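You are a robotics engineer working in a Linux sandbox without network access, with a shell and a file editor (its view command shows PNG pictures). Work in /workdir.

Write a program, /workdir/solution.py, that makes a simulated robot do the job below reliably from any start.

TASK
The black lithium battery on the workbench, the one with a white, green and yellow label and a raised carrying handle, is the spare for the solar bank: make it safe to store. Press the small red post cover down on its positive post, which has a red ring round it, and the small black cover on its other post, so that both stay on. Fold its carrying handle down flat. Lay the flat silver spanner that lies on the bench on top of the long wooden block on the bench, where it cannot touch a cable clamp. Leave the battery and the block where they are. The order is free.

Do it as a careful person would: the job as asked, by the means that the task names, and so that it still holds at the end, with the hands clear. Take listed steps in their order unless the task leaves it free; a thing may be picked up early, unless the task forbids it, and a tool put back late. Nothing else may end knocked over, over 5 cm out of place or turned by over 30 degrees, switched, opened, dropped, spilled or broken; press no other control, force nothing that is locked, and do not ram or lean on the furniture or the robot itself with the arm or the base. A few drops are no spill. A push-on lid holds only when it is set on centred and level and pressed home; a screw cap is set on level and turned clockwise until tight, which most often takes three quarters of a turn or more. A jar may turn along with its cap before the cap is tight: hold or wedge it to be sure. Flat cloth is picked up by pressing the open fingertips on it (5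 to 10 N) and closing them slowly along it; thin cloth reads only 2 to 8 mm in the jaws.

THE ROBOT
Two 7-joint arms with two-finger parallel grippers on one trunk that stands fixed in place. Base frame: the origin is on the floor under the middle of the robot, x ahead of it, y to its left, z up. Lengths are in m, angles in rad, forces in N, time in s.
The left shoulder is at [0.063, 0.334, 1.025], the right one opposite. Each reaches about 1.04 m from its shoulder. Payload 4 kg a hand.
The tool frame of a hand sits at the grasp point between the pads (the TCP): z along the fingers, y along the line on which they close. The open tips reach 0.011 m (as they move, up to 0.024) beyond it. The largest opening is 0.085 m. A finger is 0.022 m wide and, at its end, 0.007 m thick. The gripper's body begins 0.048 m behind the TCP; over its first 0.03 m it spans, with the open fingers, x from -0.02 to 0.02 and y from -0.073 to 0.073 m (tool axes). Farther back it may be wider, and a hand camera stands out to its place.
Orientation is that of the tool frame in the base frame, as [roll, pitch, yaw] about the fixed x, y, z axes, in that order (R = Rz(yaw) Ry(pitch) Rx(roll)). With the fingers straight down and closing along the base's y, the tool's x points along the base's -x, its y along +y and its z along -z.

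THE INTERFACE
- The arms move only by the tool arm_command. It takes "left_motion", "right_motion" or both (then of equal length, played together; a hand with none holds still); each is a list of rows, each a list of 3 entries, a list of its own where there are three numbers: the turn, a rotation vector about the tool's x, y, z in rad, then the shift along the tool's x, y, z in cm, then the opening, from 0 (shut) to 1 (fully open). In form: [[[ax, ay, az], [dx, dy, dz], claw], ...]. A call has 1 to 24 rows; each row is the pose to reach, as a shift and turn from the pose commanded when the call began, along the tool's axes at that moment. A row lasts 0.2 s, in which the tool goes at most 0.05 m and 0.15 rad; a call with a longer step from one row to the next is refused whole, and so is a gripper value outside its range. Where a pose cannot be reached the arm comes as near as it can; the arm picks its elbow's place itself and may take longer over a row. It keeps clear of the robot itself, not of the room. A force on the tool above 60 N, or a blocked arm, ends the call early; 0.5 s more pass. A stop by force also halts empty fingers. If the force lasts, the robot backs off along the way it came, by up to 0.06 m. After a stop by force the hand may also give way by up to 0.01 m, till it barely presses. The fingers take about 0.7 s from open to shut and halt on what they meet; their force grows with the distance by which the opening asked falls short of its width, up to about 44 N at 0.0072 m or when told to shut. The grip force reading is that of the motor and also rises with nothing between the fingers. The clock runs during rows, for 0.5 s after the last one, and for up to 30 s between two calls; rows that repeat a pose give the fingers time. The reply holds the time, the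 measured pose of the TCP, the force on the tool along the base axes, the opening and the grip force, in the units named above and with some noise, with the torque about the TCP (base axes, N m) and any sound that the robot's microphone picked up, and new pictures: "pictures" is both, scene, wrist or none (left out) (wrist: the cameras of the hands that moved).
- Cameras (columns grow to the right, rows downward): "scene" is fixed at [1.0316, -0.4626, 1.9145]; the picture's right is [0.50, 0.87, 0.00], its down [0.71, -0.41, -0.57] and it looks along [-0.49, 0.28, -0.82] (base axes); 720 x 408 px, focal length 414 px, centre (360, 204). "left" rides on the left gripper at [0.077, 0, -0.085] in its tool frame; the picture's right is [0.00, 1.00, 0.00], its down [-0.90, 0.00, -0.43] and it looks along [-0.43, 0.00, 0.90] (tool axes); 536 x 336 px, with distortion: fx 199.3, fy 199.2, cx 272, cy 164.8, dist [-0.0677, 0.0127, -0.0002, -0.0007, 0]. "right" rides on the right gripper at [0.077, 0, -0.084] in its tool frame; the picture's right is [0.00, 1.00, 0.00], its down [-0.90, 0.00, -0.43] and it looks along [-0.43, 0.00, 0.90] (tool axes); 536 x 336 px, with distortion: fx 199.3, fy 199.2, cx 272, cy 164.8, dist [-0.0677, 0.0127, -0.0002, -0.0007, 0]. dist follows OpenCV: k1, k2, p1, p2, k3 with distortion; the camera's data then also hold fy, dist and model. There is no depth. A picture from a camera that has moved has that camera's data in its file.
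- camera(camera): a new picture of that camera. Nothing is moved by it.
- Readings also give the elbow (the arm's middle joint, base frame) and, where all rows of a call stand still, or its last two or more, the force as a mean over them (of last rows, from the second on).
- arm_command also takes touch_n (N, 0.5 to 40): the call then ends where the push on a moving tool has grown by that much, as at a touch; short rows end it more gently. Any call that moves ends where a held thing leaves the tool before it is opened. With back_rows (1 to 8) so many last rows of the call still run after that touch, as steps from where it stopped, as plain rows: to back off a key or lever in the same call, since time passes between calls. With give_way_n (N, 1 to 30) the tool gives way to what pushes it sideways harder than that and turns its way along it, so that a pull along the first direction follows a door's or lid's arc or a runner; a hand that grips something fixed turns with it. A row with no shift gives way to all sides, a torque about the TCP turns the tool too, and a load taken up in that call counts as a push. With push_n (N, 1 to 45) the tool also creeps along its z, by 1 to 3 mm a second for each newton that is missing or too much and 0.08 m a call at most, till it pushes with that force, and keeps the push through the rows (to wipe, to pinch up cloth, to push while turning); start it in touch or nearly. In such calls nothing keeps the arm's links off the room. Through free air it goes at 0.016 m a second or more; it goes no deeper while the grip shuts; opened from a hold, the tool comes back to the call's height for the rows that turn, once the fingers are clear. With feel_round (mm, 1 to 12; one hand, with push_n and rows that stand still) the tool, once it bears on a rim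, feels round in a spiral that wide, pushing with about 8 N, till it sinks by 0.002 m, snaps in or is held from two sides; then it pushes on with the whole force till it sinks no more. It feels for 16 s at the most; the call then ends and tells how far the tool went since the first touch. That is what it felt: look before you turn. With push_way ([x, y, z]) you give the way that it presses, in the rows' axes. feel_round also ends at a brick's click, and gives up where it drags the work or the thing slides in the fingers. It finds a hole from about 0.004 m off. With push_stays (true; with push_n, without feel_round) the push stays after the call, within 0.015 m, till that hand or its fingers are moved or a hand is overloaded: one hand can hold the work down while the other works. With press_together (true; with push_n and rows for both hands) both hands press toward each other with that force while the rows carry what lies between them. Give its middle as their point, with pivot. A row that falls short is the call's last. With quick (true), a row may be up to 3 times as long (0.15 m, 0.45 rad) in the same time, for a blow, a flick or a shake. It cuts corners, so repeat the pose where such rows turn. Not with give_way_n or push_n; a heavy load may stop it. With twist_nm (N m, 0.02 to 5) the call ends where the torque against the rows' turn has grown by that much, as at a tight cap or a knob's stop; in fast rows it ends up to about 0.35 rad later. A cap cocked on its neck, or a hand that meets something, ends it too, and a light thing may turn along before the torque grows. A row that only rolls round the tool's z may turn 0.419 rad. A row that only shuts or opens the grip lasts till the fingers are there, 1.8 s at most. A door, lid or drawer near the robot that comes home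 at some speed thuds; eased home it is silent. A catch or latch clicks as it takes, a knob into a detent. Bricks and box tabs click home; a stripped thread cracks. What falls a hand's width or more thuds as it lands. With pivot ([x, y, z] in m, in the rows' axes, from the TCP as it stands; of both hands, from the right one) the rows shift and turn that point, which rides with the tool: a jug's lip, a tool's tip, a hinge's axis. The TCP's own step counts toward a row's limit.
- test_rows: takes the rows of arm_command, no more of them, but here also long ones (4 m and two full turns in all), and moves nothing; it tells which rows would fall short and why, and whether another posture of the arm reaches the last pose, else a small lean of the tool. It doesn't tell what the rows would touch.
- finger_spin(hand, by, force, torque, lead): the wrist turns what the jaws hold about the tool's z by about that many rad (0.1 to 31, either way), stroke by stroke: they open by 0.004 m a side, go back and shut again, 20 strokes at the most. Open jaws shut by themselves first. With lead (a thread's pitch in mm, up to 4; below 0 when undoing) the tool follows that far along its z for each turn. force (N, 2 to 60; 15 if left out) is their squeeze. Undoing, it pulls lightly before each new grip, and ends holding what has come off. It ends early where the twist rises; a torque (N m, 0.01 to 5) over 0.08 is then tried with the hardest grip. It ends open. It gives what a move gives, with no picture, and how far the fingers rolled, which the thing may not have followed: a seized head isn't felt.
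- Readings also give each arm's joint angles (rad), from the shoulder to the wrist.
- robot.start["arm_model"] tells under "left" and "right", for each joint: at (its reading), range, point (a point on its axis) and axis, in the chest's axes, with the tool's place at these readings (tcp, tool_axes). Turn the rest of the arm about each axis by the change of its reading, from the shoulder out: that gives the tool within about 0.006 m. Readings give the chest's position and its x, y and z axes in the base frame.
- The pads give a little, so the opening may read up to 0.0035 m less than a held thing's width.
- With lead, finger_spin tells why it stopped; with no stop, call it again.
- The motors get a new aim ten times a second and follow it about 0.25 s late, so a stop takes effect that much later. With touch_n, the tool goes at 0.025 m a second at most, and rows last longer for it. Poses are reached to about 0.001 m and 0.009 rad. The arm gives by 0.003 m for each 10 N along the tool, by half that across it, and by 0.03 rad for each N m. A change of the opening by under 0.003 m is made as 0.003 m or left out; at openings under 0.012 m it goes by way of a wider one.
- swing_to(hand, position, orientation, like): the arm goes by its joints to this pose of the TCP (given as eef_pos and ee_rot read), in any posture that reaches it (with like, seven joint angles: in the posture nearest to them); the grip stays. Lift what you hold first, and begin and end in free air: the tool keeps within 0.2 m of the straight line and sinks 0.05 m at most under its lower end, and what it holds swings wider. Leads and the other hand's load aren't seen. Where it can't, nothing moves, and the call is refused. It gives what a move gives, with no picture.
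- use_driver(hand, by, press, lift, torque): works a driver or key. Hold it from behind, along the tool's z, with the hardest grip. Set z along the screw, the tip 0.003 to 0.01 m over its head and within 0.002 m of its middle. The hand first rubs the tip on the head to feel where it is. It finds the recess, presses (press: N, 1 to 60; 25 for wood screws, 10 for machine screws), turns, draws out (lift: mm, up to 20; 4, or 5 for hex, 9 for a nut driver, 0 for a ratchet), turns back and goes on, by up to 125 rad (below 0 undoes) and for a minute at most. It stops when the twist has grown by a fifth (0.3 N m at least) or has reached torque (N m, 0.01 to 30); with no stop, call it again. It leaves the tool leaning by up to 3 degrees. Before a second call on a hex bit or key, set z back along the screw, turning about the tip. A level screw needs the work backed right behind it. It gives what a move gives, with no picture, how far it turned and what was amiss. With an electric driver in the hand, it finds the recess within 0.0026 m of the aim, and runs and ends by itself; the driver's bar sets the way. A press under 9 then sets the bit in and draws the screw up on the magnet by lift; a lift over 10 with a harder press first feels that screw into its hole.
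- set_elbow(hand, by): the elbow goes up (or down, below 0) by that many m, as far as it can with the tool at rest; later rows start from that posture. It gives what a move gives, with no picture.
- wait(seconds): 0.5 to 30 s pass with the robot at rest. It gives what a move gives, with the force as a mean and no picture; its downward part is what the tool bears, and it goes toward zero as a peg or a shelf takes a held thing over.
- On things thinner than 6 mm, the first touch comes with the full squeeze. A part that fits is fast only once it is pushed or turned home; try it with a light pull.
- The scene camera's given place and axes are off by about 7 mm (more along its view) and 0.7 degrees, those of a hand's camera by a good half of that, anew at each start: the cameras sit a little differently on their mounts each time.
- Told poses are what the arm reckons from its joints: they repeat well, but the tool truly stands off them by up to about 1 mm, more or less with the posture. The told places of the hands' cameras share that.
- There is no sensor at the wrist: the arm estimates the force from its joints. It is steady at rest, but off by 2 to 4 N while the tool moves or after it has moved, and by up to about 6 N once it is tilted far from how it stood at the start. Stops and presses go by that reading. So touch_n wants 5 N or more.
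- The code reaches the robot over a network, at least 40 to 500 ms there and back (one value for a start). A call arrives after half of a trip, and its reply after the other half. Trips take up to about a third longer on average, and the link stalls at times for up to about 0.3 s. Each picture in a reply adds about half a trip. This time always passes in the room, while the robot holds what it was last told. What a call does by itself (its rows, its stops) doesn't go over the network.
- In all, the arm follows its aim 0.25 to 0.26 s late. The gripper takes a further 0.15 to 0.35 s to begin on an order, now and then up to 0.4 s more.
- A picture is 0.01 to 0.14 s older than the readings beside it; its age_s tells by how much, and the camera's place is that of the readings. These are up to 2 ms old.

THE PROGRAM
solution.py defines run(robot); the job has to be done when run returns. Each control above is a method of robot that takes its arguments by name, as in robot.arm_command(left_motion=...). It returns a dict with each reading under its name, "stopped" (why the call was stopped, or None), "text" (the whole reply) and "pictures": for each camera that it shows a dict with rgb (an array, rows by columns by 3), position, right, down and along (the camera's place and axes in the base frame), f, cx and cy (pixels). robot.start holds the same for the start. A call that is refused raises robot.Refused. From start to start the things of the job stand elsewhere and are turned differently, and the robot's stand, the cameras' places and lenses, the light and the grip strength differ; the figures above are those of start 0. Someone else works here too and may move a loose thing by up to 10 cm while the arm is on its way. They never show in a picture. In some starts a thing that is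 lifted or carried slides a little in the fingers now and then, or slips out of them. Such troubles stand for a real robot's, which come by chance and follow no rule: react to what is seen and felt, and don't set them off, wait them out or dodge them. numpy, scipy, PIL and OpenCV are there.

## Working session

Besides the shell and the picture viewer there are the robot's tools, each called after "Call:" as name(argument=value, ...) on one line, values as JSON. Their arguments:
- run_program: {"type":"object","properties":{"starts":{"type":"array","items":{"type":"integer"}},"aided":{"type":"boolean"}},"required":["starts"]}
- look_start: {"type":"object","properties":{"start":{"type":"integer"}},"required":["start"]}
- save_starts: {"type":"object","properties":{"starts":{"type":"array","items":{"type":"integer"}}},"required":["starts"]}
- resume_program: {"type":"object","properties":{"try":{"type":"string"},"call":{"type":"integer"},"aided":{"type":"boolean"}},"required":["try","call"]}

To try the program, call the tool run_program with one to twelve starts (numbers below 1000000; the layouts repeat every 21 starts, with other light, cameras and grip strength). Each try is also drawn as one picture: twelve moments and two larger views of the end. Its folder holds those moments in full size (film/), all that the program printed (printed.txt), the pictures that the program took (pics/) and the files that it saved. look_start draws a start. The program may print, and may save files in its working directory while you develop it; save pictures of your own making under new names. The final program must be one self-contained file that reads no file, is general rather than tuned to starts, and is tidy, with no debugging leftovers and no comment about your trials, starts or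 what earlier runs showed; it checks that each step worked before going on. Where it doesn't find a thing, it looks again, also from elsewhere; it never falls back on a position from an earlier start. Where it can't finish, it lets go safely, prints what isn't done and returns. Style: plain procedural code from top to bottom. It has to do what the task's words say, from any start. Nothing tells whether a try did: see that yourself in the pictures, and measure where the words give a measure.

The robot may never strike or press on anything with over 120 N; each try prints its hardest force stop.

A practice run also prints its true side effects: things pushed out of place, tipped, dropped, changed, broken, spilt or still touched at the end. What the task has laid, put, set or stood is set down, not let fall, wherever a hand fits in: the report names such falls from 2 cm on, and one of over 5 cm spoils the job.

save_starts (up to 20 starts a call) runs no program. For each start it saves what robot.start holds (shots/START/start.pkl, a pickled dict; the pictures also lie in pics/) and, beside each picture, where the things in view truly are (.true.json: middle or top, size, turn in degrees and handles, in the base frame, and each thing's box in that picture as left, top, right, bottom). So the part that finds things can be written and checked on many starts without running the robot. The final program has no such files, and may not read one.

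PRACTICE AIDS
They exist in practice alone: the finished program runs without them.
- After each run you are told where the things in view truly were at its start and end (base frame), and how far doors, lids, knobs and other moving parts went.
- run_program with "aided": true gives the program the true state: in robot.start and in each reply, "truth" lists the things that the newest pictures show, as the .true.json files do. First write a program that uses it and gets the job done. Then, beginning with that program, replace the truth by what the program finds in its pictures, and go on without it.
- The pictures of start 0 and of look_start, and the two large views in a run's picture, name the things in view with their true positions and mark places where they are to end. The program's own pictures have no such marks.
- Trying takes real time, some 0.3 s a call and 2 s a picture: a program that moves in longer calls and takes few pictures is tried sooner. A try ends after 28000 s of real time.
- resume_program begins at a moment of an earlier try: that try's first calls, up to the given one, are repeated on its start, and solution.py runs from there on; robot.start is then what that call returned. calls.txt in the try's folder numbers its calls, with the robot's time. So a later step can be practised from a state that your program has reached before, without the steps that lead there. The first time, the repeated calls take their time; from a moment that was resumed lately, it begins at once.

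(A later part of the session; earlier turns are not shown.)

```bash
cd /workdir && cat dev/parts/3_find.py
```

```text
# ---------------------------------------------------------------- maps from above

def behind_battery(view, points):
    origin, points = local(WORLD["battery"], camera_pose(view)[0]), local(WORLD["battery"], points)
    below = BATTERY_SIZE[2] - points[..., 2:]
    hidden = np.zeros(points.shape[:-1], bool)
    for share in np.linspace(0, 1, 8):
        passed = points + np.clip(share * below / (origin[2] - points[..., 2:]), 0, 1) * (origin - points)
        hidden |= (abs(passed[..., :2]) < BATTERY_SIZE[:2] / 2 + 0.003).all(-1)
    return hidden & (below[..., 0] > 0)


def level_maps(views, height, step, middle, size):
    """Each picture laid out on a level plane, with a weight for how well it shows each point."""
    points = grid(middle, size, step, WORLD["bench"] + height)
    maps = []
    for view in views:
        values, seen = read(view, points)
        slants = slant(view, points)
        seen &= slants < 1.3
        if height < BATTERY_SIZE[2]:
            seen[seen] = ~behind_battery(view, points[seen])
        maps.append((values, seen / (1 + 2 * slants ** 2)))
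    return points, maps


def fused(maps, measure):
    return (sum(weight.T * measure(values).T for values, weight in maps) / (sum(weight.T for _, weight in maps) + 0.05)).T


def clear_views(views, point):
    point = np.array([point])
    return [view for view in views if read(view, point)[1][0] and not behind_battery(view, point)[0]
            and slant(view, point)[0] < 1.3]


def supported(points, base):
    """Where the middle of a thing may be that lies at this height: on the bench, the block or the battery, or leaning on the block."""
    box = "battery" if base == BATTERY_SIZE[2] else "block"
    if base == 0 or box not in WORLD:
        return base == 0
    return (abs(local(WORLD[box], points)[..., :2]) < (BOXES[box][:2] + SPANNER_LENGTH * (base == LEANING)) / 2).all(-1)


def kernel_axes(reach, step, yaw):
    ticks = np.arange(-int(reach / step) - 1, int(reach / step) + 2) * step
    x, y = np.meshgrid(ticks, ticks, indexing="ij")
    return x * np.cos(yaw) + y * np.sin(yaw), y * np.cos(yaw) - x * np.sin(yaw)


def soft(depth, step):
    return np.clip(depth / step + 0.5, 0, 1)


def soft_box(a, b, length, width, step):
    return soft(length / 2 - abs(a), step) * soft(width / 2 - abs(b), step)


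def mean_under(image, kernel):
    return cv2.filter2D(image.astype(np.float32), -1, (kernel / kernel.sum()).astype(np.float32), borderType=cv2.BORDER_CONSTANT)


def likeness(image, shape, support, floor):
    """The correlation of each neighbourhood with a shape; contrast below the floor counts for little."""
    share, mean = shape[support > 0].mean(), mean_under(image, support)
    spread = np.sqrt(np.maximum(mean_under(image * image, support) - mean * mean, 0) + floor ** 2)
    return (mean_under(image, shape) - mean) * np.sqrt(share / (1 - share)) / spread


def standing_out(values, size):
    """The channels less their median over a neighbourhood."""
    raised = values - np.array([2.3, -1.5, -1.5])
    return raised - cv2.medianBlur(np.clip(raised * 72, 0, 255).round().astype(np.uint8), size) / 72


def peaks(scores, points, yaws, count, apart):
    """The best few (score, place) in maps of scores, one map for each yaw."""
    scores = np.array(scores)
    best, found = scores.max(0), []
    for _ in range(count):
        i, j = np.unravel_index(best.argmax(), best.shape)
        found.append((float(best[i, j]), np.r_[points[i, j, :2], yaws[scores[:, i, j].argmax()]]))
        best[np.linalg.norm(points - points[i, j], axis=-1) < apart] = -9
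    return found


def edge_score(views, points, outward, reach, contrast, least):
    """The mean contrast across an outline; fewer points in view than the least lower it."""
    total, count = 0.0, 0
    for view in views:
        values, seen = read(view, np.array([points - reach * outward, points + reach * outward]))
        total += np.tanh(contrast(values[0] - values[1]))[seen.all(0)].sum()
        count += seen.all(0).sum()
    return total / max(count, least)


# ---------------------------------------------------------------- finding the things

def post_outline(colour):
    """The edges of a post's top, collar and ring, and the mix of channels that each stands out in."""
    top = POST_TOPS[colour]
    parts = [(*circle(top, 0.008, 12), (1, 0, 0)), (*circle(top - [0, 0, 0.019], 0.0165, 24), (1.5, 0, 0))]
    if colour == "red":
        parts.append((*circle(top - [0, 0, 0.023], 0.021, 32), (0, 1, 1)))
    return parts


def marks_score(views, place, parts, reach):
    points, outward = (np.concatenate([part[k] for part in parts]) for k in (0, 1))
    mix = np.concatenate([np.tile(part[2], (len(part[0]), 1)) for part in parts])
    return edge_score(views, placed(place, points), outward @ turn_z(place[2]).T, reach,
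                      lambda change: (change * mix).sum(1), 0.4 * len(points))


def fit_battery(views, place):
    parts = [(*rectangle(DISPLAY_MIDDLE, DISPLAY_SIZE, 0.003), (1.5, 0, 0))] + post_outline("red") + post_outline("black")
    for reach in (0.004, 0.0015):
        quality, place = climb(lambda guess: marks_score(views, guess, parts, reach), place, [reach, reach, 8 * reach])
    return quality, place


def find_battery(views, middle, size):
    """A grey top with a bright display between two posts, one of them ringed with red."""
    step = 0.005
    points, maps = level_maps(views, BATTERY_SIZE[2], step, middle, size)
    grey = fused(maps, lambda values: np.clip((0.5 - values[..., 1]) / 0.25, 0, 1))
    spots = fused(maps, lambda values: np.clip(blur(values[..., 0], 0.7) - blur(values[..., 0], 5), -0.1, 0.7))
    red = fused(maps, lambda values: np.clip(values[..., 2] - 0.1, 0, 0.4))
    yaws, scores = np.radians(np.arange(0, 360, 5)), []
    for yaw in yaws:
        a, b = kernel_axes(0.19, step, yaw)
        display = soft_box(a - DISPLAY_MIDDLE[0], b - DISPLAY_MIDDLE[1], *DISPLAY_SIZE, step)
        plus, minus = (np.hypot(a - POST_TOPS[colour][0], b - POST_TOPS[colour][1]) for colour in ("red", "black"))
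        marks = (mean_under(spots * grey, display) + mean_under(spots, np.minimum(plus, minus) < 0.014)
                 + mean_under(red, plus < 0.025) - mean_under(red, minus < 0.025))
        scores.append(marks * mean_under(grey, soft_box(a, b, 0.15, 0.30, step)))
    match, place = peaks(scores, points, yaws, 1, 0.1)[0]
    quality, place = fit_battery(views, place)
    print("  battery", place.round(4), "%.2f %.2f" % (match, quality))  # DEV
    return match * (quality > 0.25), place


def cover_contrast(view, colour, place, reach):
    """How a cover's colour stands out at the points of its outline that are in view.
    On the battery only the dark side of the black cover shows, between its lip and its top."""
    middle, axis = middle_of(place, COVER_HEIGHT), turn_z(place[2]) @ [np.sin(place[4]), 0, np.cos(place[4])]
    sight = middle - camera_pose(view)[0]
    reach = max(reach, np.linalg.norm(sight) / view["f"])
    across = np.cross(sight, axis + [1e-4, 2e-4, 0])
    ways = np.array([across, np.cross(across, sight)])
    angles = (np.arange(32) + 0.5) * np.pi / 16
    outward = np.column_stack([np.cos(angles), np.sin(angles)]) @ (ways / np.linalg.norm(ways, axis=1, keepdims=True))
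    radial = outward - np.outer(outward @ axis, axis)
    radial /= np.linalg.norm(radial, axis=1, keepdims=True)
    rims = np.array([middle + (height - COVER_HEIGHT / 2) * axis + radius * radial
                     for height, radius in ((0, COVER_RADIUS), (COVER_LIP, COVER_RADIUS), (COVER_HEIGHT, COVER_TOP_RADIUS))])
    outline, mix = rims[(rims * outward).sum(2).argmax(0), np.arange(32)], (0, 0, 1.25) if colour == "red" else (-1, -0.75, 0)
    if colour == "black" and place[3] == BATTERY_SIZE[2]:
        near = outward @ axis < 0
        outline = np.vstack([rims[2, near], rims[2, near] - (COVER_HEIGHT - COVER_LIP) * axis])
        outward, mix = np.vstack([-outward[near], outward[near]]), (-2.5, 0, 0)
    values, seen = read(view, np.array([outline - reach * outward, outline + reach * outward]))
    return 2 * np.tanh((values[0] - values[1]) @ mix)[seen.all(0)]


def fit_cover(views, colour, place):
    def score(guess, reach):
        contrast = np.concatenate([[]] + [cover_contrast(view, colour, np.r_[guess, place[len(guess):]], reach) for view in views])
        return contrast.sum() / max(len(contrast), 24)

    free = place[:3 if place[4] == np.pi / 2 else 2]
    for reach in (0.004, 0.0008):
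        quality, free = climb(lambda guess: score(guess, reach), free, [reach, reach, 80 * reach][:len(free)])
    return quality, np.r_[free, place[len(free):]]


def cover_posture(views, colour, place):
    """The place of a cover with its tilt: it stands, on its head if its dark mouth shows on top, or it lies on its side."""
    views = clear_views(views, middle_of(place, COVER_HEIGHT))
    mix = (-3, 0, 0) if colour == "red" else (-3, 4, 0)
    mouth = edge_score(views, *circle(middle_of(place, 2 * COVER_HEIGHT), COVER_MOUTH, 16), 0.002, lambda change: change @ mix, 16)
    ways = [(0, np.pi * (mouth > 0.25))] + [(yaw, np.pi / 2) for yaw in np.arange(8) * np.pi / 4]
    fits = [fit_cover(views, colour, np.r_[place[:2], yaw, place[3], tilt]) for yaw, tilt in ways]
    print("  ways %.2f" % mouth, np.round([f[0] for f in fits], 2))  # DEV
    return best_of(fits)[1]


def find_cover(views, colour, middle, size, base):
    """A small round spot of the cover's colour, all by itself."""
    def coloured(values):
        change = standing_out(values, 25)
        if colour == "red":
            return np.clip((change[..., 2] - 0.1) / 0.4, 0, 1)
        if base == BATTERY_SIZE[2]:
            return np.clip(-change[..., 0] / 0.4, 0, 1)
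        return np.clip(-(change[..., 0] + change[..., 1] / 2) / 0.5, 0, 1) * np.clip(-change[..., 1] / 0.25, 0, 1)

    step = 0.003
    points, maps = level_maps(views, base + COVER_HEIGHT / 2, step, middle, size)
    radius = np.hypot(*kernel_axes(0.04, step, 0))
    scores = likeness(fused(maps, coloured), soft(0.014 - radius, step), radius < 0.04, 0.1) * supported(points, base)
    found = []
    for match, place in peaks([scores], points, [0], 3, 0.04):
        quality, place = fit_cover(clear_views(views, np.r_[place[:2], points[0, 0, 2]]), colour, np.r_[place, base, 0])
        remoteness = max(np.linalg.norm(place[:2] - WORLD["battery"][:2]) - 0.55, 0)
        found.append((match * quality - remoteness, place))
    print("  cover", colour, best_of(found)[1].round(4), np.round([f[0] for f in found], 2))  # DEV
    return best_of(found)


def spanner_shape(a, b, step):
    ring = soft(0.0025 - abs(np.hypot(a + 0.075, b) - 0.009), step)
    fork = soft(0.0145 - np.hypot(a - 0.071, b), step) * (1 - soft_box(a - 0.083, b, 0.03, 0.013, step))
    return np.max([soft_box(a + 0.003, b, 0.128, SPANNER_WIDTH, step), ring, fork], 0)


def find_spanner(views, middle, size, base):
    """The spanner's shape in something colourless that is not much darker than the wood."""
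    def steel(values):
        change = standing_out(values, 17)
        return np.clip(-change[..., 1], -0.05, 0.45) * np.clip((change[..., 0] + 0.7) / 0.4, 0, 1)

    step = 0.003
    points, maps = level_maps(views, base + SPANNER_HEIGHT / 2, step, middle, size)
    image = fused(maps, steel).astype(np.float32)
    yaws, scores = np.radians(np.arange(0, 180, 4)), []
    for yaw in yaws:
        a, b = kernel_axes(0.115, step, yaw)
        either_way = (spanner_shape(a, b, step) + spanner_shape(-a, b, step)) / 2
        scores.append(likeness(image, either_way, soft_box(a, b, 0.21, 0.045, step), 0.04))
    around = grid((0, 0), (0.2, 0.04), 0.002, 0)
    shape = spanner_shape(around[..., 0], around[..., 1], step)
    shape = (shape - shape.mean()) / shape.std()

    def score(place):
        cells = (placed(place, around) - points[0, 0])[..., 1::-1] / step
        patch = cv2.remap(image, cells.astype(np.float32), None, cv2.INTER_LINEAR)
        return (patch * shape).mean() / np.hypot(patch.std(), 0.04)

    fits = [climb(score, place + [0, 0, turn], [0.004, 0.004, 0.03])
            for _, place in peaks(np.array(scores) * supported(points, base), points, yaws, 3, 0.06) for turn in (0, np.pi)]
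    quality, place = best_of(fits)
    print("  spanner", base, place.round(4), np.round([f[0] for f in fits], 2))  # DEV
    return quality, np.r_[place, base, 0]


def agreement(maps):
    """How well the fine detail of the pictures agrees: high where the surface lies in the maps' plane."""
    details = np.array([(weight > 0) * grain(values, 3) for values, weight in maps])
    count = sum(weight > 0 for _, weight in maps)
    return (details.sum(0) ** 2 - (details ** 2).sum(0)) / (count * (count - 1) + 0.5)


def edge_tensor(values):
    slopes = np.gradient(values * [1, 1.5, 1.5], axis=(0, 1))
    tensor = np.dstack([(slopes[i] * slopes[j]).sum(2) for i, j in ((0, 0), (0, 1), (1, 1))])
    return tensor / (tensor[..., :1] + tensor[..., 2:] + 0.08 ** 2)


def fit_block(views, place):
    points, outward = rectangle(np.array([0, 0, BLOCK_SIZE[2]]), BLOCK_SIZE, 0.005)

    def score(guess):
        return edge_score(views, placed(guess, points), outward @ turn_z(guess[2]).T, 0.0025,
                          lambda change: 4 * np.linalg.norm(change, axis=1), 0.5 * len(points))

    shifts = grid((0, 0), (0.032, 0.032), 0.004, 0).reshape(-1, 3) @ turn_z(place[2]).T
    guesses = sorted((place + shift + [0, 0, turn] for shift in shifts for turn in (-0.08, -0.04, 0, 0.04, 0.08)), key=score)
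    return best_of([climb(score, guess, [0.0025, 0.0025, 0.025]) for guess in guesses[-3:]])


def find_block(views, middle, size):
    """A wooden rectangle on which the pictures agree at the block's height rather than at the bench's."""
    step = 0.004
    points, maps = level_maps(views, BLOCK_SIZE[2], step, middle, size)
    wooden = fused(maps, lambda values: np.clip(values[..., 1] / 0.3, 0, 1) * np.clip((0.6 - values[..., 2]) / 0.2, 0, 1))
    raised = wooden * (agreement(maps) - 0.5 * agreement(level_maps(views, 0, step, middle, size)[1]) + 0.3)
    edges = fused(maps, edge_tensor)
    yaws, scores = np.radians(np.arange(0, 180, 3)), []
    for yaw in yaws:
        a, b = kernel_axes(0.135, step, yaw)
        c, s = np.cos(yaw), np.sin(yaw)
        top, inner, outer = (soft_box(a, b, *(BLOCK_SIZE[:2] + extra), step) for extra in (0, -0.02, 0.04))
        ends = mean_under(edges @ [c * c, 2 * c * s, s * s], soft_box(abs(a) - BLOCK_SIZE[0] / 2, b, step, 0.08, step))
        sides = mean_under(edges @ [s * s, -2 * c * s, c * c], soft_box(a, abs(b) - BLOCK_SIZE[1] / 2, 0.19, step, step))
        scores.append(np.sqrt(np.maximum(ends * sides, 0)) - 0.5 * mean_under(edges @ [1, 0, 1] + 1 - wooden, inner)
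                      + 0.7 * (mean_under(raised, top) - mean_under(raised, outer - top)))
    found = []
    for match, place in peaks(scores, points, yaws, 3, 0.03):
        quality, place = fit_block(clear_views(views, placed(place, [0, 0, BLOCK_SIZE[2]])), place)
        found.append(((match + quality) / 2, place))
    print("  block", best_of(found)[1].round(4), np.round([f[0] for f in found], 2))  # DEV
    return best_of(found)


def find(name, views, middle=WORK_MIDDLE, size=WORK_SIZE):
    """Looks for a thing in part of the pictures and notes its place; tells whether it was there."""
    if name in BOXES:
        score, place = (find_battery if name == "battery" else find_block)(views, middle, size)
    else:
        if name == "spanner":
            found = [find_spanner(views, middle, size, base) for base in (0, LEANING, BLOCK_SIZE[2])]
        else:
            found = [find_cover(views, name, middle, size, base) for base in (0, BLOCK_SIZE[2], BATTERY_SIZE[2])]
        score, place = best_of([(score * supported(middle_of(place, 0), place[3]) - 0.02 * (place[3] > 0), place) for score, place in found])
    if score < LEAST_SCORES[name]:
        return False
    WORLD[name] = place
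    WORLD.setdefault(name + " at first", place.copy())
    MISSING.discard(name)
    return True
```

```bash
cd /workdir && cat dev/parts/4_move.py
```

```text
# ---------------------------------------------------------------- reach and room

def tool_axes(poses):
    poses = np.asarray(poses)
    turns = Rotation.from_euler("yz", (poses[..., [4, 3]] * [-1, 1]).reshape(-1, 2)).as_matrix()
    return (turns * [1, -1, -1]).reshape(poses.shape[:-1] + (3, 3))


def pose_for(point, yaw, lean, grip=(0, 0, 0.02)):
    """The pose that brings a point of the tool frame, the grip, to a point in the room."""
    poses = np.stack(np.broadcast_arrays(*np.transpose(point), yaw, lean), -1).astype(float)
    poses[..., :3] -= tool_axes(poses) @ grip
    return poses


def facing(hand, point):
    return np.arctan2(point[1] - SHOULDERS[hand][1], point[0] - SHOULDERS[hand][0])


def wrists(hand, poses):
    return poses[..., :3] - WRIST_TO_TCP * tool_axes(poses)[..., 2] - SHOULDERS[hand]


def within_reach(hand, poses):
    """The poses, drawn level toward the shoulder as far as is needed."""
    poses = np.array(poses, float)
    wrist = wrists(hand, poses)
    allowed = np.sqrt(np.maximum(ARM_SPAN ** 2 - wrist[..., 2:] ** 2, 0.04))
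    poses[..., :2] -= wrist[..., :2] * np.maximum(1 - allowed / np.linalg.norm(wrist[..., :2], axis=-1, keepdims=True), 0)
    return poses


def clearance(poses, balls):
    """The least gap between the balls and the battery, its handle or the block, at each pose."""
    middles = poses[..., None, :3] + balls[:, :3] @ np.swapaxes(tool_axes(poses), -1, -2)
    boxes = [(WORLD[name], size) for name, size in BOXES.items() if name in WORLD]
    if WORLD["handle up"]:
        boxes.append((WORLD["battery"], np.array([0.07, HANDLE_SPAN + 0.02, HANDLE_PIVOT[2] + HANDLE_LENGTH + HANDLE_RADIUS])))
    gaps = [np.linalg.norm(np.maximum(abs(local(place, middles) - [0, 0, size[2] / 2]) - size / 2, 0), axis=-1) for place, size in boxes]
    return (np.min(gaps, 0) - balls[:, 3]).min(-1)


def easiest_pose(hand, point, yaws, lean, tips, shunned=()):
    """(cost, pose) for bringing the fingertips down to a point at the best of the yaws."""
    turns = wrapped(np.asarray(yaws) - facing(hand, point))
    poses = pose_for(point, facing(hand, point) + turns, lean)
    rises = np.linspace(0, max(WORLD["bench"] + 0.22 - point[2], 0.02), 6)
    way_down = within_reach(hand, poses[:, None] + rises[:, None] * UP)
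    room = clearance(way_down, BODY_BALLS).min(1)
    spare = ARM_SPAN - np.linalg.norm(wrists(hand, poses + 0.035 * UP), axis=-1)
    cost = 0.1 * abs(turns) + 40 * np.maximum(0.025 - room, 0) + 15 * np.maximum(0.02 - spare, 0) + 0.5 * max(lean, -1.6 * lean)
    if tips:
        cost += 40 * np.maximum(0.025 - clearance(way_down, FINGER_BALLS).min(1), 0)
    for yaw in shunned:
        cost += np.maximum(1 - abs(wrapped(poses[:, 3] - yaw, np.pi)), 0)
    cost[(abs(turns) > WRIST_TURN) | (room < 0.003) | (spare < 0)] = np.inf
    return cost.min(), poses[cost.argmin()]


def plan(source, ways, target, target_yaws, shunned=()):
    """A hand and its poses at two points, or None. Each way has the yaws that will do at the source
    and the angle by which what is carried is to be tilted."""
    options = [(-np.inf, None)]
    for hand in SIDES:
        for yaws, tilt in ways:
            for lean in LEANS[(LEANS + tilt >= LEANS.min()) & (LEANS + tilt <= LEANS.max())]:
                first_cost, first = easiest_pose(hand, source, yaws, lean, True, shunned)
                second_cost, second = easiest_pose(hand, target, target_yaws, lean + tilt, False)
                options.append((-first_cost - second_cost - 0.3 * np.linalg.norm(source - SHOULDERS[hand]), (hand, first, second)))
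    print("  plan %.2f" % best_of(options)[0], best_of(options)[1] and [np.round(x, 2) if k else x for k, x in enumerate(best_of(options)[1])])  # DEV
    return best_of(options)[1]


# ---------------------------------------------------------------- moving

def measured(hand):
    """The hand's pose as it is read, with the yaw and lean that it was told."""
    return np.r_[READINGS[hand + "_eef_pos"], AIMS[hand][3:]]


def measured_axes(hand):
    return Rotation.from_euler("xyz", READINGS[hand + "_ee_rot"]).as_matrix()


def lowest_tip(hand):
    lean = AIMS[hand][4]
    return measured(hand)[2] - tip_reach(READINGS[hand + "_opening"]) * np.cos(lean) - 0.011 * abs(np.sin(lean))


def holds(hand, name):
    return abs(READINGS[hand + "_opening"] - WIDTHS[name]) < 0.005


def send(robot, hand, turns, shifts, **options):
    """One call through turns and shifts (tool axes), with rows put in where a step is long. Tells whether it ran to its end."""
    rows, last = [], np.zeros(6)
    for goal in np.hstack([turns, shifts]):
        count = int(max(np.linalg.norm((goal - last)[:3]) / 0.14, np.linalg.norm((goal - last)[3:]) / 0.048)) + 1
        rows += [[row[:3].tolist(), (100 * row[3:]).tolist(), CLAWS[hand]] for row in line(last, goal, count)]
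        last = goal
    READINGS.update(robot.arm_command(**{hand + "_motion": rows[:24]}, **options))
    if hand in HELD:
        WORLD[HELD[hand]][:2] = measured(hand)[:2]
        if not holds(hand, HELD[hand]):
            del HELD[hand]
    return not READINGS["stopped"]


def stay(robot, hand, count, **options):
    return send(robot, hand, np.zeros((count, 3)), np.zeros((count, 3)), **options)


def line(start, goal, count):
    return np.linspace(start, goal, count + 1)[1:]


def follow(robot, hand, path, **options):
    """Goes through a row of poses. Tells whether it got to the last without being stopped."""
    for poses in np.array_split(within_reach(hand, path), (len(path) + 19) // 20):
        axes = measured_axes(hand)
        turns = Rotation.from_matrix(axes.T @ tool_axes(poses)).as_rotvec()
        if not send(robot, hand, turns, (poses[:, :3] - measured(hand)[:3]) @ axes, **options):
            nearest = np.linalg.norm(tool_axes(poses) - measured_axes(hand), axis=(1, 2)).argmin()
            AIMS[hand] = np.r_[measured(hand)[:3], poses[nearest, 3:]]
            return False
        AIMS[hand] = poses[-1]
    return True


def move(robot, hand, goal, step=0.035, **options):
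    start = measured(hand)
    count = int(max(np.linalg.norm(goal[:3] - start[:3]) / step, np.linalg.norm(goal[3:] - start[3:]) / 0.1)) + 1
    return follow(robot, hand, line(start, goal, count), **options)


def centre(robot, hand, spot):
    """Nudges the hand level till it stands over a spot."""
    for _ in range(3):
        miss = np.r_[spot[:2] - measured(hand)[:2], 0]
        if not 0.0005 < np.linalg.norm(miss) < 0.01:
            return
        send(robot, hand, np.zeros((2, 3)), np.tile(miss @ measured_axes(hand), (2, 1)))


def rise(robot, hand, height, step=0.02, **options):
    """Goes straight up, or down if the height is negative."""
    count = min(int(abs(height) / step) + 1, 24)
    arrived = send(robot, hand, np.zeros((count, 3)), line(np.zeros(3), height * measured_axes(hand)[2], count), **options)
    AIMS[hand] = measured(hand)
    return arrived


def set_claw(robot, hand, claw):
    if CLAWS[hand] != claw:
        CLAWS[hand] = claw
        stay(robot, hand, 5)


def resting_pose(hand):
    return np.array([0.42, SIDES[hand] * 0.56, REST_HEIGHT, 0, 0.2])


def swing_to_rest(robot, hand):
    """Goes by the joints, into the posture with the elbow up and the wrist untwisted."""
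    pose = resting_pose(hand)
    try:
        READINGS.update(robot.swing_to(hand=hand, position=pose[:3].tolist(),
                                       orientation=Rotation.from_matrix(tool_axes(pose)).as_euler("xyz").tolist(),
                                       like=[-SIDES[hand] * facing(hand, pose), 0.2, 0, 1.0, 0, 1.8, 0]))
    except robot.Refused:
        move(robot, hand, pose)
    AIMS[hand] = pose


def raised(pose, z):
    return pose + max(z - pose[2], 0) * UP


def park(robot, hand):
    if not np.array_equal(AIMS[hand], resting_pose(hand)):
        move(robot, hand, raised(AIMS[hand], REST_HEIGHT - 0.05))
        move(robot, hand, resting_pose(hand))
        swing_to_rest(robot, hand)


def travel(robot, hand, goal):
    """Goes up, across at the lowest height that is clear, and down with care; the other hand gets out of the way first."""
    park(robot, "left" if hand == "right" else "right")
    start = AIMS[hand]
    balls = np.vstack([FINGER_BALLS, BODY_BALLS] + [SPANNER_BALLS] * (HELD.get(hand) == "spanner"))
    for z in WORLD["bench"] + np.arange(0.10, 0.34, 0.02):
        if clearance(within_reach(hand, line(raised(start, z), raised(goal, z), 40)), balls).min() > 0.025:
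            break
    z = max(z, min(start[2], goal[2]))
    corners = [raised(start, z), raised(goal, z)]
    if not all(move(robot, hand, corner) for corner in corners if abs(corner - AIMS[hand]).max() > 0.002):
        return False
    return goal[2] > z - 0.002 or move(robot, hand, goal, touch_n=12)


def look(robot, hand):
    stay(robot, hand, 1, pictures="wrist")
    view = make_view(hand, READINGS)
    if HELD.get(hand) == "spanner":
        hide(view, view["free"], [(x, y, z) for x in (-0.1, 0.1) for y in (-0.017, 0.017) for z in (0.015, 0.027)])
    return view


# ---------------------------------------------------------------- looking round

def survey(robot, forward=0.0):
    """Pictures of the whole bench from both hands, with the cameras turned every way."""
    views = []
    for hand, side in SIDES.items():
        park(robot, "left" if hand == "right" else "right")
        move(robot, hand, raised(AIMS[hand], REST_HEIGHT - 0.05))
        set_claw(robot, hand, 1.0)
        for x, y, z, yaw, lean in ((0.48, 0.58, 0, 0, 0.3), (0.54, 0.42, -0.04, np.pi / 2, 0.1), (0.48, 0.32, 0.01, 0, 0.3),
                                   (0.46, 0.08, 0.02, 0, 0.3), (0.54, 0.35, -0.04, -np.pi / 2, 0)):
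            move(robot, hand, np.array([x + forward, side * y, REST_HEIGHT + z, side * yaw, lean]))
            views.append(look(robot, hand))
    return views


def look_round(robot, spot):
    """Four pictures from round about a spot, taken by the nearer hand from as low as is safe."""
    hand = "left" if spot[1] > 0 else "right"
    views = []
    for ahead, aside in ((-0.09, -0.07), (0.03, -0.07), (0.03, 0.07), (-0.09, 0.07)):
        pose = np.array([max(spot[0] + ahead, 0.33), spot[1] + aside, WORLD["bench"] + 0.2, 0, 0.4])
        if clearance(pose, np.vstack([FINGER_BALLS, BODY_BALLS])) < 0.06:
            pose += 0.11 * UP
        travel(robot, hand, within_reach(hand, pose))
        set_claw(robot, hand, 1.0)
        views.append(look(robot, hand))
    return views


def locate(robot, name):
    """Looks for a thing if it is missing: round where it was last, then over the whole bench from two rows of places."""
    if name not in MISSING or name in WORLD and find(name, look_round(robot, WORLD[name]), WORLD[name], (0.5, 0.6)):
        return True
    return any(find(name, survey(robot, forward)) for forward in (0.07, -0.07))
```

```bash
cd /workdir && cat dev/parts/5_job.py
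```

```text
# ---------------------------------------------------------------- picking up and setting down

def seen_closely(name, views):
    """Fits a loose thing to close pictures; tells whether it lies where and how it was known to."""
    known = WORLD[name]
    MISSING.add(name)
    if name == "spanner":
        find(name, views, known, (0.3, 0.3))
    else:
        quality, place = fit_cover(views[-1:], name, known)
        print("  close", place.round(4), "%.2f" % quality)  # DEV
        if quality > 0.55:
            WORLD[name] = place
            MISSING.discard(name)
    change = WORLD[name] - known
    return name not in MISSING and np.linalg.norm(change[:2]) < 0.012 and abs(wrapped(change[2], np.pi)) < 0.2 and not change[3:].any()


def pick_up(robot, name, hand, pose):
    """Comes down over a thing, looking on the way, feels for the bench and shuts on it.
    Returns the thing's middle in the tool frame, or None if the hand is still empty."""
    gap, claw = (0.0005, 0.42) if name == "spanner" else (0.004, 0.6)
    if WORLD[name][3] == BATTERY_SIZE[2]:
        gap = BUTTON_CLEARANCE
    yaw, lean = pose[3:]
    if not travel(robot, hand, within_reach(hand, pose + 0.12 * UP)):
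        return None
    set_claw(robot, hand, claw)
    views = []
    for above in (0.12, 0.035):
        if not move(robot, hand, pose + above * UP, touch_n=10):
            return None
        views.append(look(robot, hand))
        if not seen_closely(name, views):
            return None
        if name == "spanner" or WORLD[name][4] == np.pi / 2:
            yaw += wrapped(WORLD[name][2] - yaw, np.pi)
        pose = pose_for(middle_of(WORLD[name], HEIGHTS[name]), yaw, lean)
    move(robot, hand, pose + 0.035 * UP)
    centre(robot, hand, pose)
    if WORLD[name][3] == 0:
        touched = not rise(robot, hand, WORLD["bench"] - 0.008 - lowest_tip(hand), step=0.004, touch_n=6)
        print("  touch", touched, "%.4f" % lowest_tip(hand), (measured(hand) - pose).round(4))  # DEV
        if not touched or abs(lowest_tip(hand) - WORLD["bench"]) > 0.007:
            return None
        WORLD["felt bench"] = lowest_tip(hand)
    floor = WORLD["felt bench"] + WORLD[name][3]
    growth = tip_reach(WIDTHS[name]) - tip_reach(READINGS[hand + "_opening"])
    rise(robot, hand, floor + gap + growth - lowest_tip(hand), step=0.004, touch_n=8)
    set_claw(robot, hand, 0.0)
    MISSING.add(name)
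    if not holds(hand, name):
        set_claw(robot, hand, claw)
        return None
    grip = (np.r_[WORLD[name][:2], floor + HEIGHTS[name] / 2] - measured(hand)[:3]) @ tool_axes(AIMS[hand]) * [1, 0, 1]
    HELD[hand] = name
    print("  grip", grip.round(4))  # DEV
    look(robot, hand)  # DEV
    return grip


def let_go(robot, hand, height):
    set_claw(robot, hand, min(READINGS[hand + "_opening"] / 0.085 + 0.17, 1.0))
    move(robot, hand, AIMS[hand] + height * UP, step=0.015)


def set_down(robot, hand, pose):
    """Lowers what the hand holds till it touches, and lets go. Tells whether it was held till then."""
    if not travel(robot, hand, pose + 0.04 * UP):
        return False
    touched = not move(robot, hand, pose - 0.02 * UP, step=0.004, touch_n=6)
    print("  set down", touched, hand in HELD, (measured(hand) - pose).round(4))  # DEV
    if not touched or hand not in HELD:
        return False
    rise(robot, hand, 0.0005)
    let_go(robot, hand, 0.08)
    return True


def put_back(robot):
    """Sets whatever the hands still hold down where it first lay."""
    for hand, name in list(HELD.items()):
        first, (yaw, lean) = WORLD[name + " at first"], AIMS[hand][3:]
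        yaw += wrapped(first[2] - yaw, np.pi) * (name == "spanner")
        if not set_down(robot, hand, within_reach(hand, pose_for(middle_of(first, HEIGHTS[name]), yaw, lean))):
            rise(robot, hand, WORLD["bench"] - 0.01 - lowest_tip(hand), touch_n=6)
            let_go(robot, hand, 0.08)


# ---------------------------------------------------------------- the spanner

def spanner_on_block(robot):
    """Looks at the block; tells whether the spanner lies on its top from end to end."""
    views = look_round(robot, WORLD["block"])
    MISSING.update(("block", "spanner"))
    if not find("block", views, WORLD["block"], (0.4, 0.4)) or not find("spanner", views, WORLD["block"], (0.4, 0.4)):
        return False
    ends = local(WORLD["block"], placed(WORLD["spanner"], [[side * (SPANNER_LENGTH / 2 - 0.006), 0, 0] for side in (-1, 1)]))
    print("  ends", WORLD["spanner"][3], ends[:, :2].round(3).tolist())  # DEV
    return WORLD["spanner"][3] == BLOCK_SIZE[2] and (abs(ends[:, :2]) < BLOCK_SIZE[:2] / 2 - [0, 0.01]).all()


def move_spanner(robot):
    either_way = np.array([0, np.pi])
    for _ in range(ATTEMPTS):
        if not locate(robot, "block") or not locate(robot, "spanner"):
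            return False
        goal = np.r_[WORLD["block"][:2], WORLD["felt bench"] + BLOCK_SIZE[2] + SPANNER_HEIGHT / 2]
        chosen = plan(middle_of(WORLD["spanner"], SPANNER_HEIGHT), [(WORLD["spanner"][2] + either_way, 0)],
                      goal, WORLD["block"][2] + either_way)
        if chosen is None:
            return False
        hand, source, target = chosen
        grip = pick_up(robot, "spanner", hand, source)
        if grip is not None and set_down(robot, hand, pose_for(goal, *target[3:], grip)) and spanner_on_block(robot):
            return True
        if hand in HELD:
            MISSING.add("block")
            put_back(robot)
    return False


# ---------------------------------------------------------------- the handle

def battery_still_there(view):
    """Fits the battery to a close picture; tells whether it stands where it was known to."""
    quality, place = fit_battery([view], WORLD["battery"])
    print("  battery close", ((place - WORLD["battery"]) * 1000).round(1), "%.2f" % quality)  # DEV
    if quality < 0.2 or np.linalg.norm(place[:2] - WORLD["battery"][:2]) > 0.008:
        MISSING.add("battery")
        return False
    WORLD["battery"] = place
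    return True


def handle_bar(angle):
    """The middle of the handle's bar, at angles from flat."""
    arm = HANDLE_LENGTH * np.stack([-np.cos(angle), 0 * angle, np.sin(angle)], -1)
    return placed(WORLD["battery"], HANDLE_PIVOT + arm) + [0, 0, WORLD["felt bench"] - WORLD["bench"]]


def fold_handle(robot):
    """Leads the bar over with the side of the shut fingers, away from the display and its button,
    and presses it down with their tips. The height at which they stop tells whether it lies flat."""
    WORLD["handle up"] = False
    for _ in range(ATTEMPTS // 2):
        if not locate(robot, "battery"):
            break
        yaws = WORLD["battery"][2] + np.array([0, np.pi])
        chosen = plan(handle_bar(2.0), [(yaws, 0)], handle_bar(0.3), yaws)
        if chosen is None:
            break
        hand, (yaw, lean) = chosen[0], chosen[1][3:]
        beside = (-(0.011 + HANDLE_RADIUS) * np.cos(yaw - yaws[0]), 0, tip_reach(0) - 0.008)
        beneath = (0, 0, tip_reach(0) + HANDLE_RADIUS)
        travel(robot, hand, pose_for(handle_bar(2.0), yaw, lean, beside) + 0.06 * UP)
        set_claw(robot, hand, 0.0)
        if not battery_still_there(look(robot, hand)):
            continue
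        pushing = pose_for(handle_bar(np.linspace(2.0, 0.55, 16)), yaw, lean, beside)
        pressing = pose_for(handle_bar(np.linspace(0.9, -0.2, 18)), yaw, lean, beneath)
        if move(robot, hand, pushing[0], touch_n=10):
            follow(robot, hand, pushing[1:], touch_n=12)
            move(robot, hand, raised(AIMS[hand], pressing[0, 2]), step=0.01)
            move(robot, hand, pressing[0], step=0.01)
            follow(robot, hand, pressing[1:], touch_n=12)
        excess = measured(hand)[2] - pose_for(handle_bar(0.0), yaw, lean, beneath)[2]
        print("  handle excess %.4f" % excess, READINGS[hand + "_ft_force"])  # DEV
        move(robot, hand, raised(AIMS[hand], WORLD["bench"] + 0.31))
        if abs(excess) < 0.004:
            return True
    WORLD["handle up"] = "battery" in WORLD
    return False


# ---------------------------------------------------------------- the covers

def snapped():
    return "snap" in READINGS["text"]


def press_home(robot, hand, post, fast):
    """Presses on top of a cover with the shut fingers, and harder if it is too high or hasn't snapped on yet.
    Tells whether they stop at the height of a seated cover."""
    yaw, lean = AIMS[hand][3:]
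    top = np.r_[post[:2], WORLD["felt bench"] + COVER_SEAT + COVER_HEIGHT]
    pose = pose_for(top, yaw, lean, (-0.011 * np.sign(lean), 0, tip_reach(0)))
    set_claw(robot, hand, 0.0)
    move(robot, hand, pose + 0.022 * UP, step=0.01)
    for force in (24, 36):
        move(robot, hand, pose - 0.02 * UP, step=0.003, touch_n=force)
        excess, fast = measured(hand)[2] - pose[2], fast or snapped()
        print("  top %.4f" % excess, READINGS[hand + "_ft_force"])  # DEV
        move(robot, hand, pose + 0.022 * UP, step=0.01)
        if excess < -0.004 or fast and excess < 0.003:
            break
    return -0.004 <= excess < 0.003


def fit_on_post(robot, colour, hand, pose, grip):
    """Carries a cover over its post, looks for the post's exact place, feels the cover onto it and presses it on."""
    yaw, lean = pose[3:]
    post = placed(WORLD["battery"], POST_TOPS[colour])
    if not travel(robot, hand, within_reach(hand, pose_for(post, yaw, lean, grip + [0, 0, 0.057]))):
        return False
    view = look(robot, hand)
    if not battery_still_there(view) or hand not in HELD:
        return False
    quality, spot = climb(lambda guess: marks_score([view], np.r_[guess, WORLD["battery"][2]], post_outline(colour), 0.001),
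                          WORLD["battery"][:2], [0.001, 0.001])
    print("  post", ((spot - WORLD["battery"][:2]) * 1000).round(1), "%.2f" % quality)  # DEV
    post = placed(np.r_[spot, WORLD["battery"][2]], POST_TOPS[colour])
    seated = pose_for(np.r_[post[:2], WORLD["felt bench"] + COVER_SEAT + COVER_HEIGHT / 2], yaw, lean, grip)
    if not move(robot, hand, seated + 0.025 * UP, step=0.01):
        return False
    centre(robot, hand, seated)
    look(robot, hand)  # DEV
    if hand not in HELD:
        return False
    rise(robot, hand, seated[2] - 0.002 - measured(hand)[2], step=0.002, touch_n=5)
    print("  first touch", (measured(hand) - seated).round(4), READINGS[hand + "_ft_force"])  # DEV
    if hand in HELD and measured(hand)[2] - seated[2] > 0.008:
        stay(robot, hand, 4, push_n=12, feel_round=4, push_way=(-measured_axes(hand)[2]).tolist())
        print("  felt", (measured(hand) - seated).round(4), READINGS[hand + "_ft_force"])  # DEV
    if hand in HELD and not snapped():
        rise(robot, hand, seated[2] - 0.01 - measured(hand)[2], step=0.002, touch_n=24)
    miss, fast = measured(hand) - seated, snapped()
    print("  pressed", miss.round(4), READINGS[hand + "_ft_force"])  # DEV
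    if hand in HELD and not fast and (not -0.004 < miss[2] < 0.008 or np.linalg.norm(miss[:2]) > 0.006):
        return False
    rise(robot, hand, 0.002)
    let_go(robot, hand, 0.04)
    look(robot, hand)  # DEV
    return press_home(robot, hand, post, fast)


def cover_post(robot, colour):
    """Puts a cover on its post; one that has fallen over is first turned and set down on the bench."""
    any_way, shunned = np.radians(np.arange(0, 360, 10)), []
    for _ in range(ATTEMPTS):
        if not locate(robot, "battery") or not locate(robot, colour):
            return False
        yaw, tilt = WORLD[colour][[2, 4]]
        if tilt == 0:
            ways, goal = [(any_way, 0)], placed(WORLD["battery"], POST_TOPS[colour])
        else:
            ways = [(any_way if tilt == np.pi else [yaw + turn], angle) for turn, angle in ((0, 1.15), (np.pi, -1.15))]
            goal = middle_of(WORLD[colour + " at first"], COVER_HEIGHT)
        chosen = plan(middle_of(WORLD[colour], COVER_HEIGHT), ways, goal, any_way, shunned)
        if chosen is None:
            return False
        hand, source, target = chosen
        grip = pick_up(robot, colour, hand, source)
        if grip is None:
            shunned = shunned[-1:] + [source[3]]
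        elif tilt != 0:
            set_down(robot, hand, pose_for(goal, *target[3:], grip))
        elif fit_on_post(robot, colour, hand, target, grip):
            return True
        put_back(robot)
    return False


# ---------------------------------------------------------------- the job

def get_bearings(robot):
    """Looks over the bench, sets the cameras right and finds what it can. Tells whether the battery was found."""
    for record in (WORLD, HELD):
        record.clear()
    MISSING.update(LEAST_SCORES)
    READINGS.update(robot.start)
    for hand in SIDES:
        MOUNTS[hand], CLAWS[hand], AIMS[hand] = np.zeros(6), 1.0, np.r_[READINGS[hand + "_eef_pos"], 0, 0]
    views = [make_view(hand, robot.start) for hand in SIDES]
    for hand in SIDES:
        swing_to_rest(robot, hand)
    views += survey(robot)
    calibrate(views)
    print("  bench %.4f" % WORLD["bench"])  # DEV
    WORLD.update({"felt bench": WORLD["bench"], "handle up": True})
    if not find("battery", views) and not locate(robot, "battery"):
        return False
    for name in ("block", "spanner", "black", "red"):
        find(name, views)
    return True


def run(robot):
    steps = {"the spanner is not on the block": (move_spanner,), "the handle is not flat": (fold_handle,),
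             "the black cover is not on its post": (cover_post, "black"), "the red cover is not on its post": (cover_post, "red")}
    if not get_bearings(robot):
        print("Not done: the battery was not found, so nothing was touched.")
        return
    undone = []
    for shortfall, (step, *details) in steps.items():
        if not step(robot, *details):
            undone.append(shortfall)
    for hand in SIDES:
        park(robot, hand)
    print("Not done: " + "; ".join(undone) + "." if undone else "Done.")
```

```bash
cd /workdir && cat dev/wrap.py; echo ------; cat dev/exp1.py; echo ------; cat dev/t23.py; echo ------; cat dev/t10.py; echo -----; cat dev/env.py; echo ----; cat dev/o.sh; echo ----; cat dev/show.py; ls runs | tail -30; cat dev/t24.py dev/t25.py
```

```text
# DEV WRAPPER
import pickle as _pickle, traceback as _tb, builtins as _b, sys as _sys
_run = run
_LOG = []
_OUT = []
def print(*a):
    _OUT.append("[%d] " % len(_LOG) + " ".join(map(str, a)))
    if not str(a[0]).startswith(" "): _b.print(*a)
class _Robot:
    def __init__(self, robot):
        self._r = robot; self.start = robot.start; self.Refused = robot.Refused
    def __getattr__(self, name):
        def call(**kw):
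            r = getattr(self._r, name)(**kw)
            f = _sys._getframe(1); st = []
            while f: st.append(f.f_code.co_name); f = f.f_back
            _LOG.append(dict(call=name, kw=kw, r=dict(r), stack=st, aims={h: a.copy() for h, a in AIMS.items()}, world={k: (v.copy() if hasattr(v, 'copy') else v) for k, v in WORLD.items()}, held=dict(HELD), mounts=dict(MOUNTS)))
            s = r.get("stopped")
            if s and "as much as was asked" not in s: print("  STOP", s[:200])
            for l in r["text"].split("\n"):
                if not l.startswith(("left_", "right_", "chest", "time", "stopped", "left joints", "right joints")) and l.strip(): print("  TEXT", l[:200])
            return r
        return call
def run(robot):
    try:
        _run(_Robot(robot))
        _b.print('calls', len(_LOG), 'slips', sum('left the tool' in l for l in _OUT))
    except Exception:
        print(_tb.format_exc()[-600:])
    _pickle.dump(dict(start=dict(robot.start), log=_LOG), open("log.pkl", "wb"))
    open("out.txt", "w").write("\n".join(_OUT) + "\n")
------


# EXPERIMENT: tip the covers over on purpose, to get pictures of them
def _tip(robot, colour, yaws):
    first = WORLD[colour + " at first"]
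    chosen = plan(middle_of(WORLD[colour], COVER_HEIGHT), [(yaws, 1.3)], middle_of(first, COVER_HEIGHT), np.radians(np.arange(0, 360, 10)))
    if chosen is None: print("no plan"); return None
    hand, source, target = chosen
    grip = pick_up(robot, colour, hand, source)
    if grip is None: print("no grip"); return None
    set_down(robot, hand, pose_for(middle_of(first, COVER_HEIGHT), *target[3:], grip))
    return target[3]
def _run(robot):
    get_bearings(robot)
    for colour in ("black", "red"):
        yaw = _tip(robot, colour, np.radians(np.arange(0, 360, 10)))
        if yaw is None: continue
        for again in (0, 1):
            views = look_round(robot, WORLD[colour])
            find(colour, views, WORLD[colour], (0.3, 0.3))
            hand = "left" if WORLD[colour][1] > 0 else "right"
            for lean in (0.3, -0.3):
                c = easiest_pose(hand, middle_of(WORLD[colour], COVER_HEIGHT), np.radians(np.arange(0, 360, 10)), lean, True)
                if np.isfinite(c[0]):
                    travel(robot, hand, c[1] + 0.06 * UP); views.append(look(robot, hand))
            q, p = fit_cover_any_way(views, colour, WORLD[colour])
            print(colour, "again", again, "yaw %.2f" % wrapped(yaw + np.pi), p.round(3), "%.2f" % q, [(t["centre"], t["tilt"]) for t in READINGS["truth"] if colour + " post" in t["name"]])
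            if again: break
            if p[4] != np.pi / 2: p = fit_cover(views, colour, np.r_[p[:2], yaw + np.pi, 0, np.pi / 2])[1]
            if np.cos(p[2] - yaw) > 0: p[2] += np.pi
            WORLD[colour] = p
            if _tip(robot, colour, [p[2] + np.pi]) is None: break
------
exec(open("/workdir/dev/env.py").read())
import os
P=print; buf=[]
def print(*a): buf.append(' '.join(map(str,a)))
def groups(L,fn):
    G=[]
    for i,e in enumerate(L):
        if e['call']=='arm_command' and e['kw'].get('pictures') and e['stack'][3]==fn:
            if not G or len(G[-1])==(4 if fn=='look_round' else 10): G.append([])
            G[-1].append(i)
    return G
for pat in sys.argv[1:]:
  for d in sorted(glob.glob('/workdir/runs/'+pat)):
    L=loadlog(os.path.basename(d))['log']
    for g in groups(L,'look_round'):
        if 'move_spanner' in L[g[0]]['stack']: continue
        V=[view_of(L[i]) for i in g]
        T={}
        for i in g: T.update(truth(L[i]))
        c=np.mean([v['tcp'] for v in V],0)
        C=[(k,t) for k,t in T.items() if 'cover' in k]
        if not C: continue
        k,t=min(C,key=lambda kt:np.linalg.norm(np.array(kt[1]['centre'])[:2]-c[:2]))
        col=k.split()[0]; buf.clear(); t0=time.time()
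        ok=find(col,V,c+[0.03,0,0],(0.5,0.6))
        w=cover_posture(V,col,WORLD[col])
        P(d[-11:],g[0],col,'true z %.3f tilt'%t['centre'][2],t['tilt'],ok,((w[:2]-t['centre'][:2])*1e3).round(),w[2:].round(2),'%.0fs'%(time.time()-t0),[b.split('] ')[-1] for b in buf if 'cover' in b], buf[-1][7:28])
------
import sys,glob,pickle,time,numpy as np
src=''.join(open('/workdir/dev/parts/'+f).read() for f in ('1_head.py','2_cam.py','3_find.py'))
exec(src)
SURV=sorted(glob.glob('/workdir/runs/006_*')+glob.glob('/workdir/runs/007_*'))
np.set_printoptions(precision=3,suppress=True,linewidth=200)
P=print
buf=[]
def print(*a): buf.append(' '.join(map(str,a)))
for d in SURV[int(sys.argv[1])::2]:
    WORLD.clear(); MOUNTS.update(left=np.zeros(6),right=np.zeros(6))
    V=[];T={}
    for e in pickle.load(open(d+'/log.pkl','rb')):
        r=e['r']
        for t in r.get('truth') or []: T.setdefault(t['name'],t)
        for h in (('left','right') if e['tag']=='start' else (e['hand'],)):
            if h in ('left','right') and 'pictures' in r: V.append(make_view(h,r))
    t=time.time(); calibrate(V); s='%s z %.4f'%(d[-2:],WORLD['bench'])
    for n,tn in (('battery','lithium battery'),('block','long wood block'),('spanner','spanner'),('red','red post cover'),('black','black post cover')):
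        buf.clear(); ok=find(n,V)
        if n in POST_TOPS: w=cover_posture(V,n,WORLD[n]); s+=' <%.1f %s>'%(w[4],buf[-1][7:12])
        s+=' | %s %s %s'%(n[:3],np.round((WORLD[n][:2]-T[tn]['centre'][:2])*1000) if ok else None, '/'.join(b.split(']',1)[1].strip()[:17] for b in buf if 'ways' not in b))
    P(s,'%.0fs'%(time.time()-t))
-----
import sys,glob,pickle,time,numpy as np
sys.path.insert(0,'/workdir/dev')
from mont import mont
exec(''.join(open(f).read() for f in sorted(glob.glob('/workdir/dev/parts/*.py'))))
np.set_printoptions(precision=4,suppress=True,linewidth=200)
def loadlog(d):
    return pickle.load(open(glob.glob('/workdir/runs/'+d)[0]+'/log.pkl','rb'))
def hand_of(e):
    return e['kw'].get('hand') or ('left' if 'left_motion' in e['kw'] else 'right')
def restore(e):
    WORLD.clear(); WORLD.update(e['world']); MOUNTS.update(e['mounts'])
def view_of(e):
    restore(e); return make_view(hand_of(e),e['r'])
def truth(e):
    return {t['name']:t for t in e['r'].get('truth') or []}
----
#!/bin/bash
# usage: o.sh run from to
awk -v a=${2:-0} -v b=${3:-9999} '/^\[[0-9]+\]/{n=substr($1,2)+0} n>=a && n<=b' /workdir/runs/$1/out.txt | grep -v "^ " | sed 's/  */ /g; s/ 0\. 0\. \]/]/; s/; the commanded pose.*//; s/array(//g; s/\b0\.\([0-9]\)/.\1/g' | cut -c1-150
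----
from env import *
L=loadlog(sys.argv[1])['log']
crop=len(sys.argv)>3
ims=[]
sel=[]
for a in sys.argv[2].split(','):
    sel+=list(range(int(a.split('-')[0]),int(a.split('-')[-1])+1))
for i in sel:
    if i>=len(L): break
    e=L[i]; h=hand_of(e)
    if e['r'].get('pictures') and h in e['r']['pictures']:
        im=e['r']['pictures'][h]['rgb'][...,::-1].copy()
        if crop: im=cv2.resize((255*(im[100:260,192:352]/255.)**0.6).astype(np.uint8),None,fx=2.5,fy=2.5,interpolation=cv2.INTER_CUBIC)
        cv2.putText(im,str(i),(4,16),0,0.6,(0,255,255),2); ims.append(im)
        print(i,e['stack'][2],{k[:5]:(t['centre'],t.get('tilt')) for k,t in truth(e).items() if 'cover' in k or k=='spanner'})
mont(ims,4 if crop else 3)
006_start31
006_start32
007_start33
007_start34
007_start35
007_start36
007_start37
007_start38
007_start39
007_start40
007_start41
008_start29
009_start21
009_start29
010_start22
010_start23
010_start24
010_start30
010_start32
010_start33
010_start38
010_start39
011_start22
011_start23
011_start30
011_start33
011_start38
011_start39
012_start22
012_start24
exec(open("/workdir/dev/env.py").read())
import os
S=[]
for d in sorted(glob.glob('/workdir/runs/012*')+glob.glob('/workdir/runs/011*')):
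    L=loadlog(os.path.basename(d))['log']
    G=[];key=None
    for i,e in enumerate(L):
        if e['call']=='arm_command' and e['kw'].get('pictures') and 'move_spanner' not in e['stack']:
            fn=e['stack'][3]
            if fn not in ('look_round','pick_up','survey','_run') or e['r'][hand_of(e)+'_opening']<0.04: key=None; continue
            if fn!=key or len(G[-1][1])=={'look_round':4,'pick_up':2,'survey':10,'_run':1}[fn]: G.append((fn,[]))
            G[-1][1].append(i); key=fn
    for fn,g in G:
        V=[view_of(L[i]) for i in g]
        if fn=='survey': restore(L[g[-1]+1])
        T={}
        for i in g: T.update(truth(L[i]))
        c=np.mean([v['tcp'] for v in V],0)
        C=[(k,t) for k,t in T.items() if 'cover' in k]
        if not C: continue
        if fn!='survey': C=[min(C,key=lambda kt:np.linalg.norm(np.array(kt[1]['centre'])[:2]-c[:2]))]
        for k,t in C: S.append(dict(run=d[-11:],fn=fn,i=g[0],V=clear_views(V,t['centre']),world=dict(WORLD),mounts=dict(MOUNTS),col=k.split()[0],t=t))
pickle.dump(S,open('/tmp/sets.pkl','wb')); print(len(S))
exec(open("/workdir/dev/env.py").read())
import collections
S=pickle.load(open('/tmp/sets.pkl','rb'))
src=open('parts/3_find.py').read()
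src=src[src.index('def cover_contrast'):src.index('def fit_cover_any_way')]
variants={'base':[], '1px':[('1.5 * np.linalg.norm(sight)','1.0 * np.linalg.norm(sight)'),('0.0012','0.0008')],
 '1px soft':[('1.5 * np.linalg.norm(sight)','1.0 * np.linalg.norm(sight)'),('0.0012','0.0008'),('np.tanh((values[0] - values[1]) @ mix)','2*np.tanh((values[0] - values[1]) @ mix/2)')],
 }
for name in sys.argv[1:]:
    s=src
    for a,b in variants[name]: assert a in s; s=s.replace(a,b)
    exec(s); R=collections.defaultdict(list)
    for o in S:
        WORLD.update(o['world']); MOUNTS.update(o['mounts'])
        if o['t']['tilt']>135: continue
        q,p=fit_cover(o['V'],o['col'],np.r_[o['t']['centre'][:2],0,0,0])
        l=max(fit_cover(o['V'],o['col'],np.r_[p[:2],y,0,np.pi/2])[0] for y in np.arange(8)*np.pi/4)
        R[o['fn'],o['t']['tilt']>45].append((round(l/q,2),round(q,2)))
    print(name)
    for k,v in sorted(R.items()): print(' ',k,' '.join('%.2f'%x[0] for x in sorted(v)),'| q min %.2f'%min(x[1] for x in v))
```

```bash
cd /workdir && sed -i 's/XXXX//' dev/t23.py && python3 dev/t23.py '010_*' '011_*' 2>&1 | cut -c1-260; dev/o.sh 010_start38 150 260 | head -60
```

```text
Traceback (most recent call last):
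  File "/workdir/dev/t23.py", line 26, in <module>
    w=cover_posture(V,col,WORLD[col])
  File "<string>", line 461, in cover_posture
  File "<string>", line 69, in middle_of
IndexError: index 3 is out of bounds for axis 0 with size 3
[153] top -.0005 [-.5, .7, 2.0]
[154] red True
[154] plan .18 left [.48 .7 .86 .7 0. ] [ .46 .21 1.04 -.35 0. ]
[159] close [.4814 .7005 0. ] .85
[161] close [.4818 .701 0. ] .79
[163] touch True .8201 [ .0007 .0001 -.0156]
[165] grip [-.0004 -.0007 .0152]
[168] STOP stopped in row 13 (left hand): the held thing left the tool
[177] cover black [.6602 .7879 0. ] [.3 .27 .23]
[204] cover black [.855 .2031 0. ] [.42 .45 .32]
[234] cover black [.8531 .218 0. ] [.37 .35 .55]
[234] black False
```

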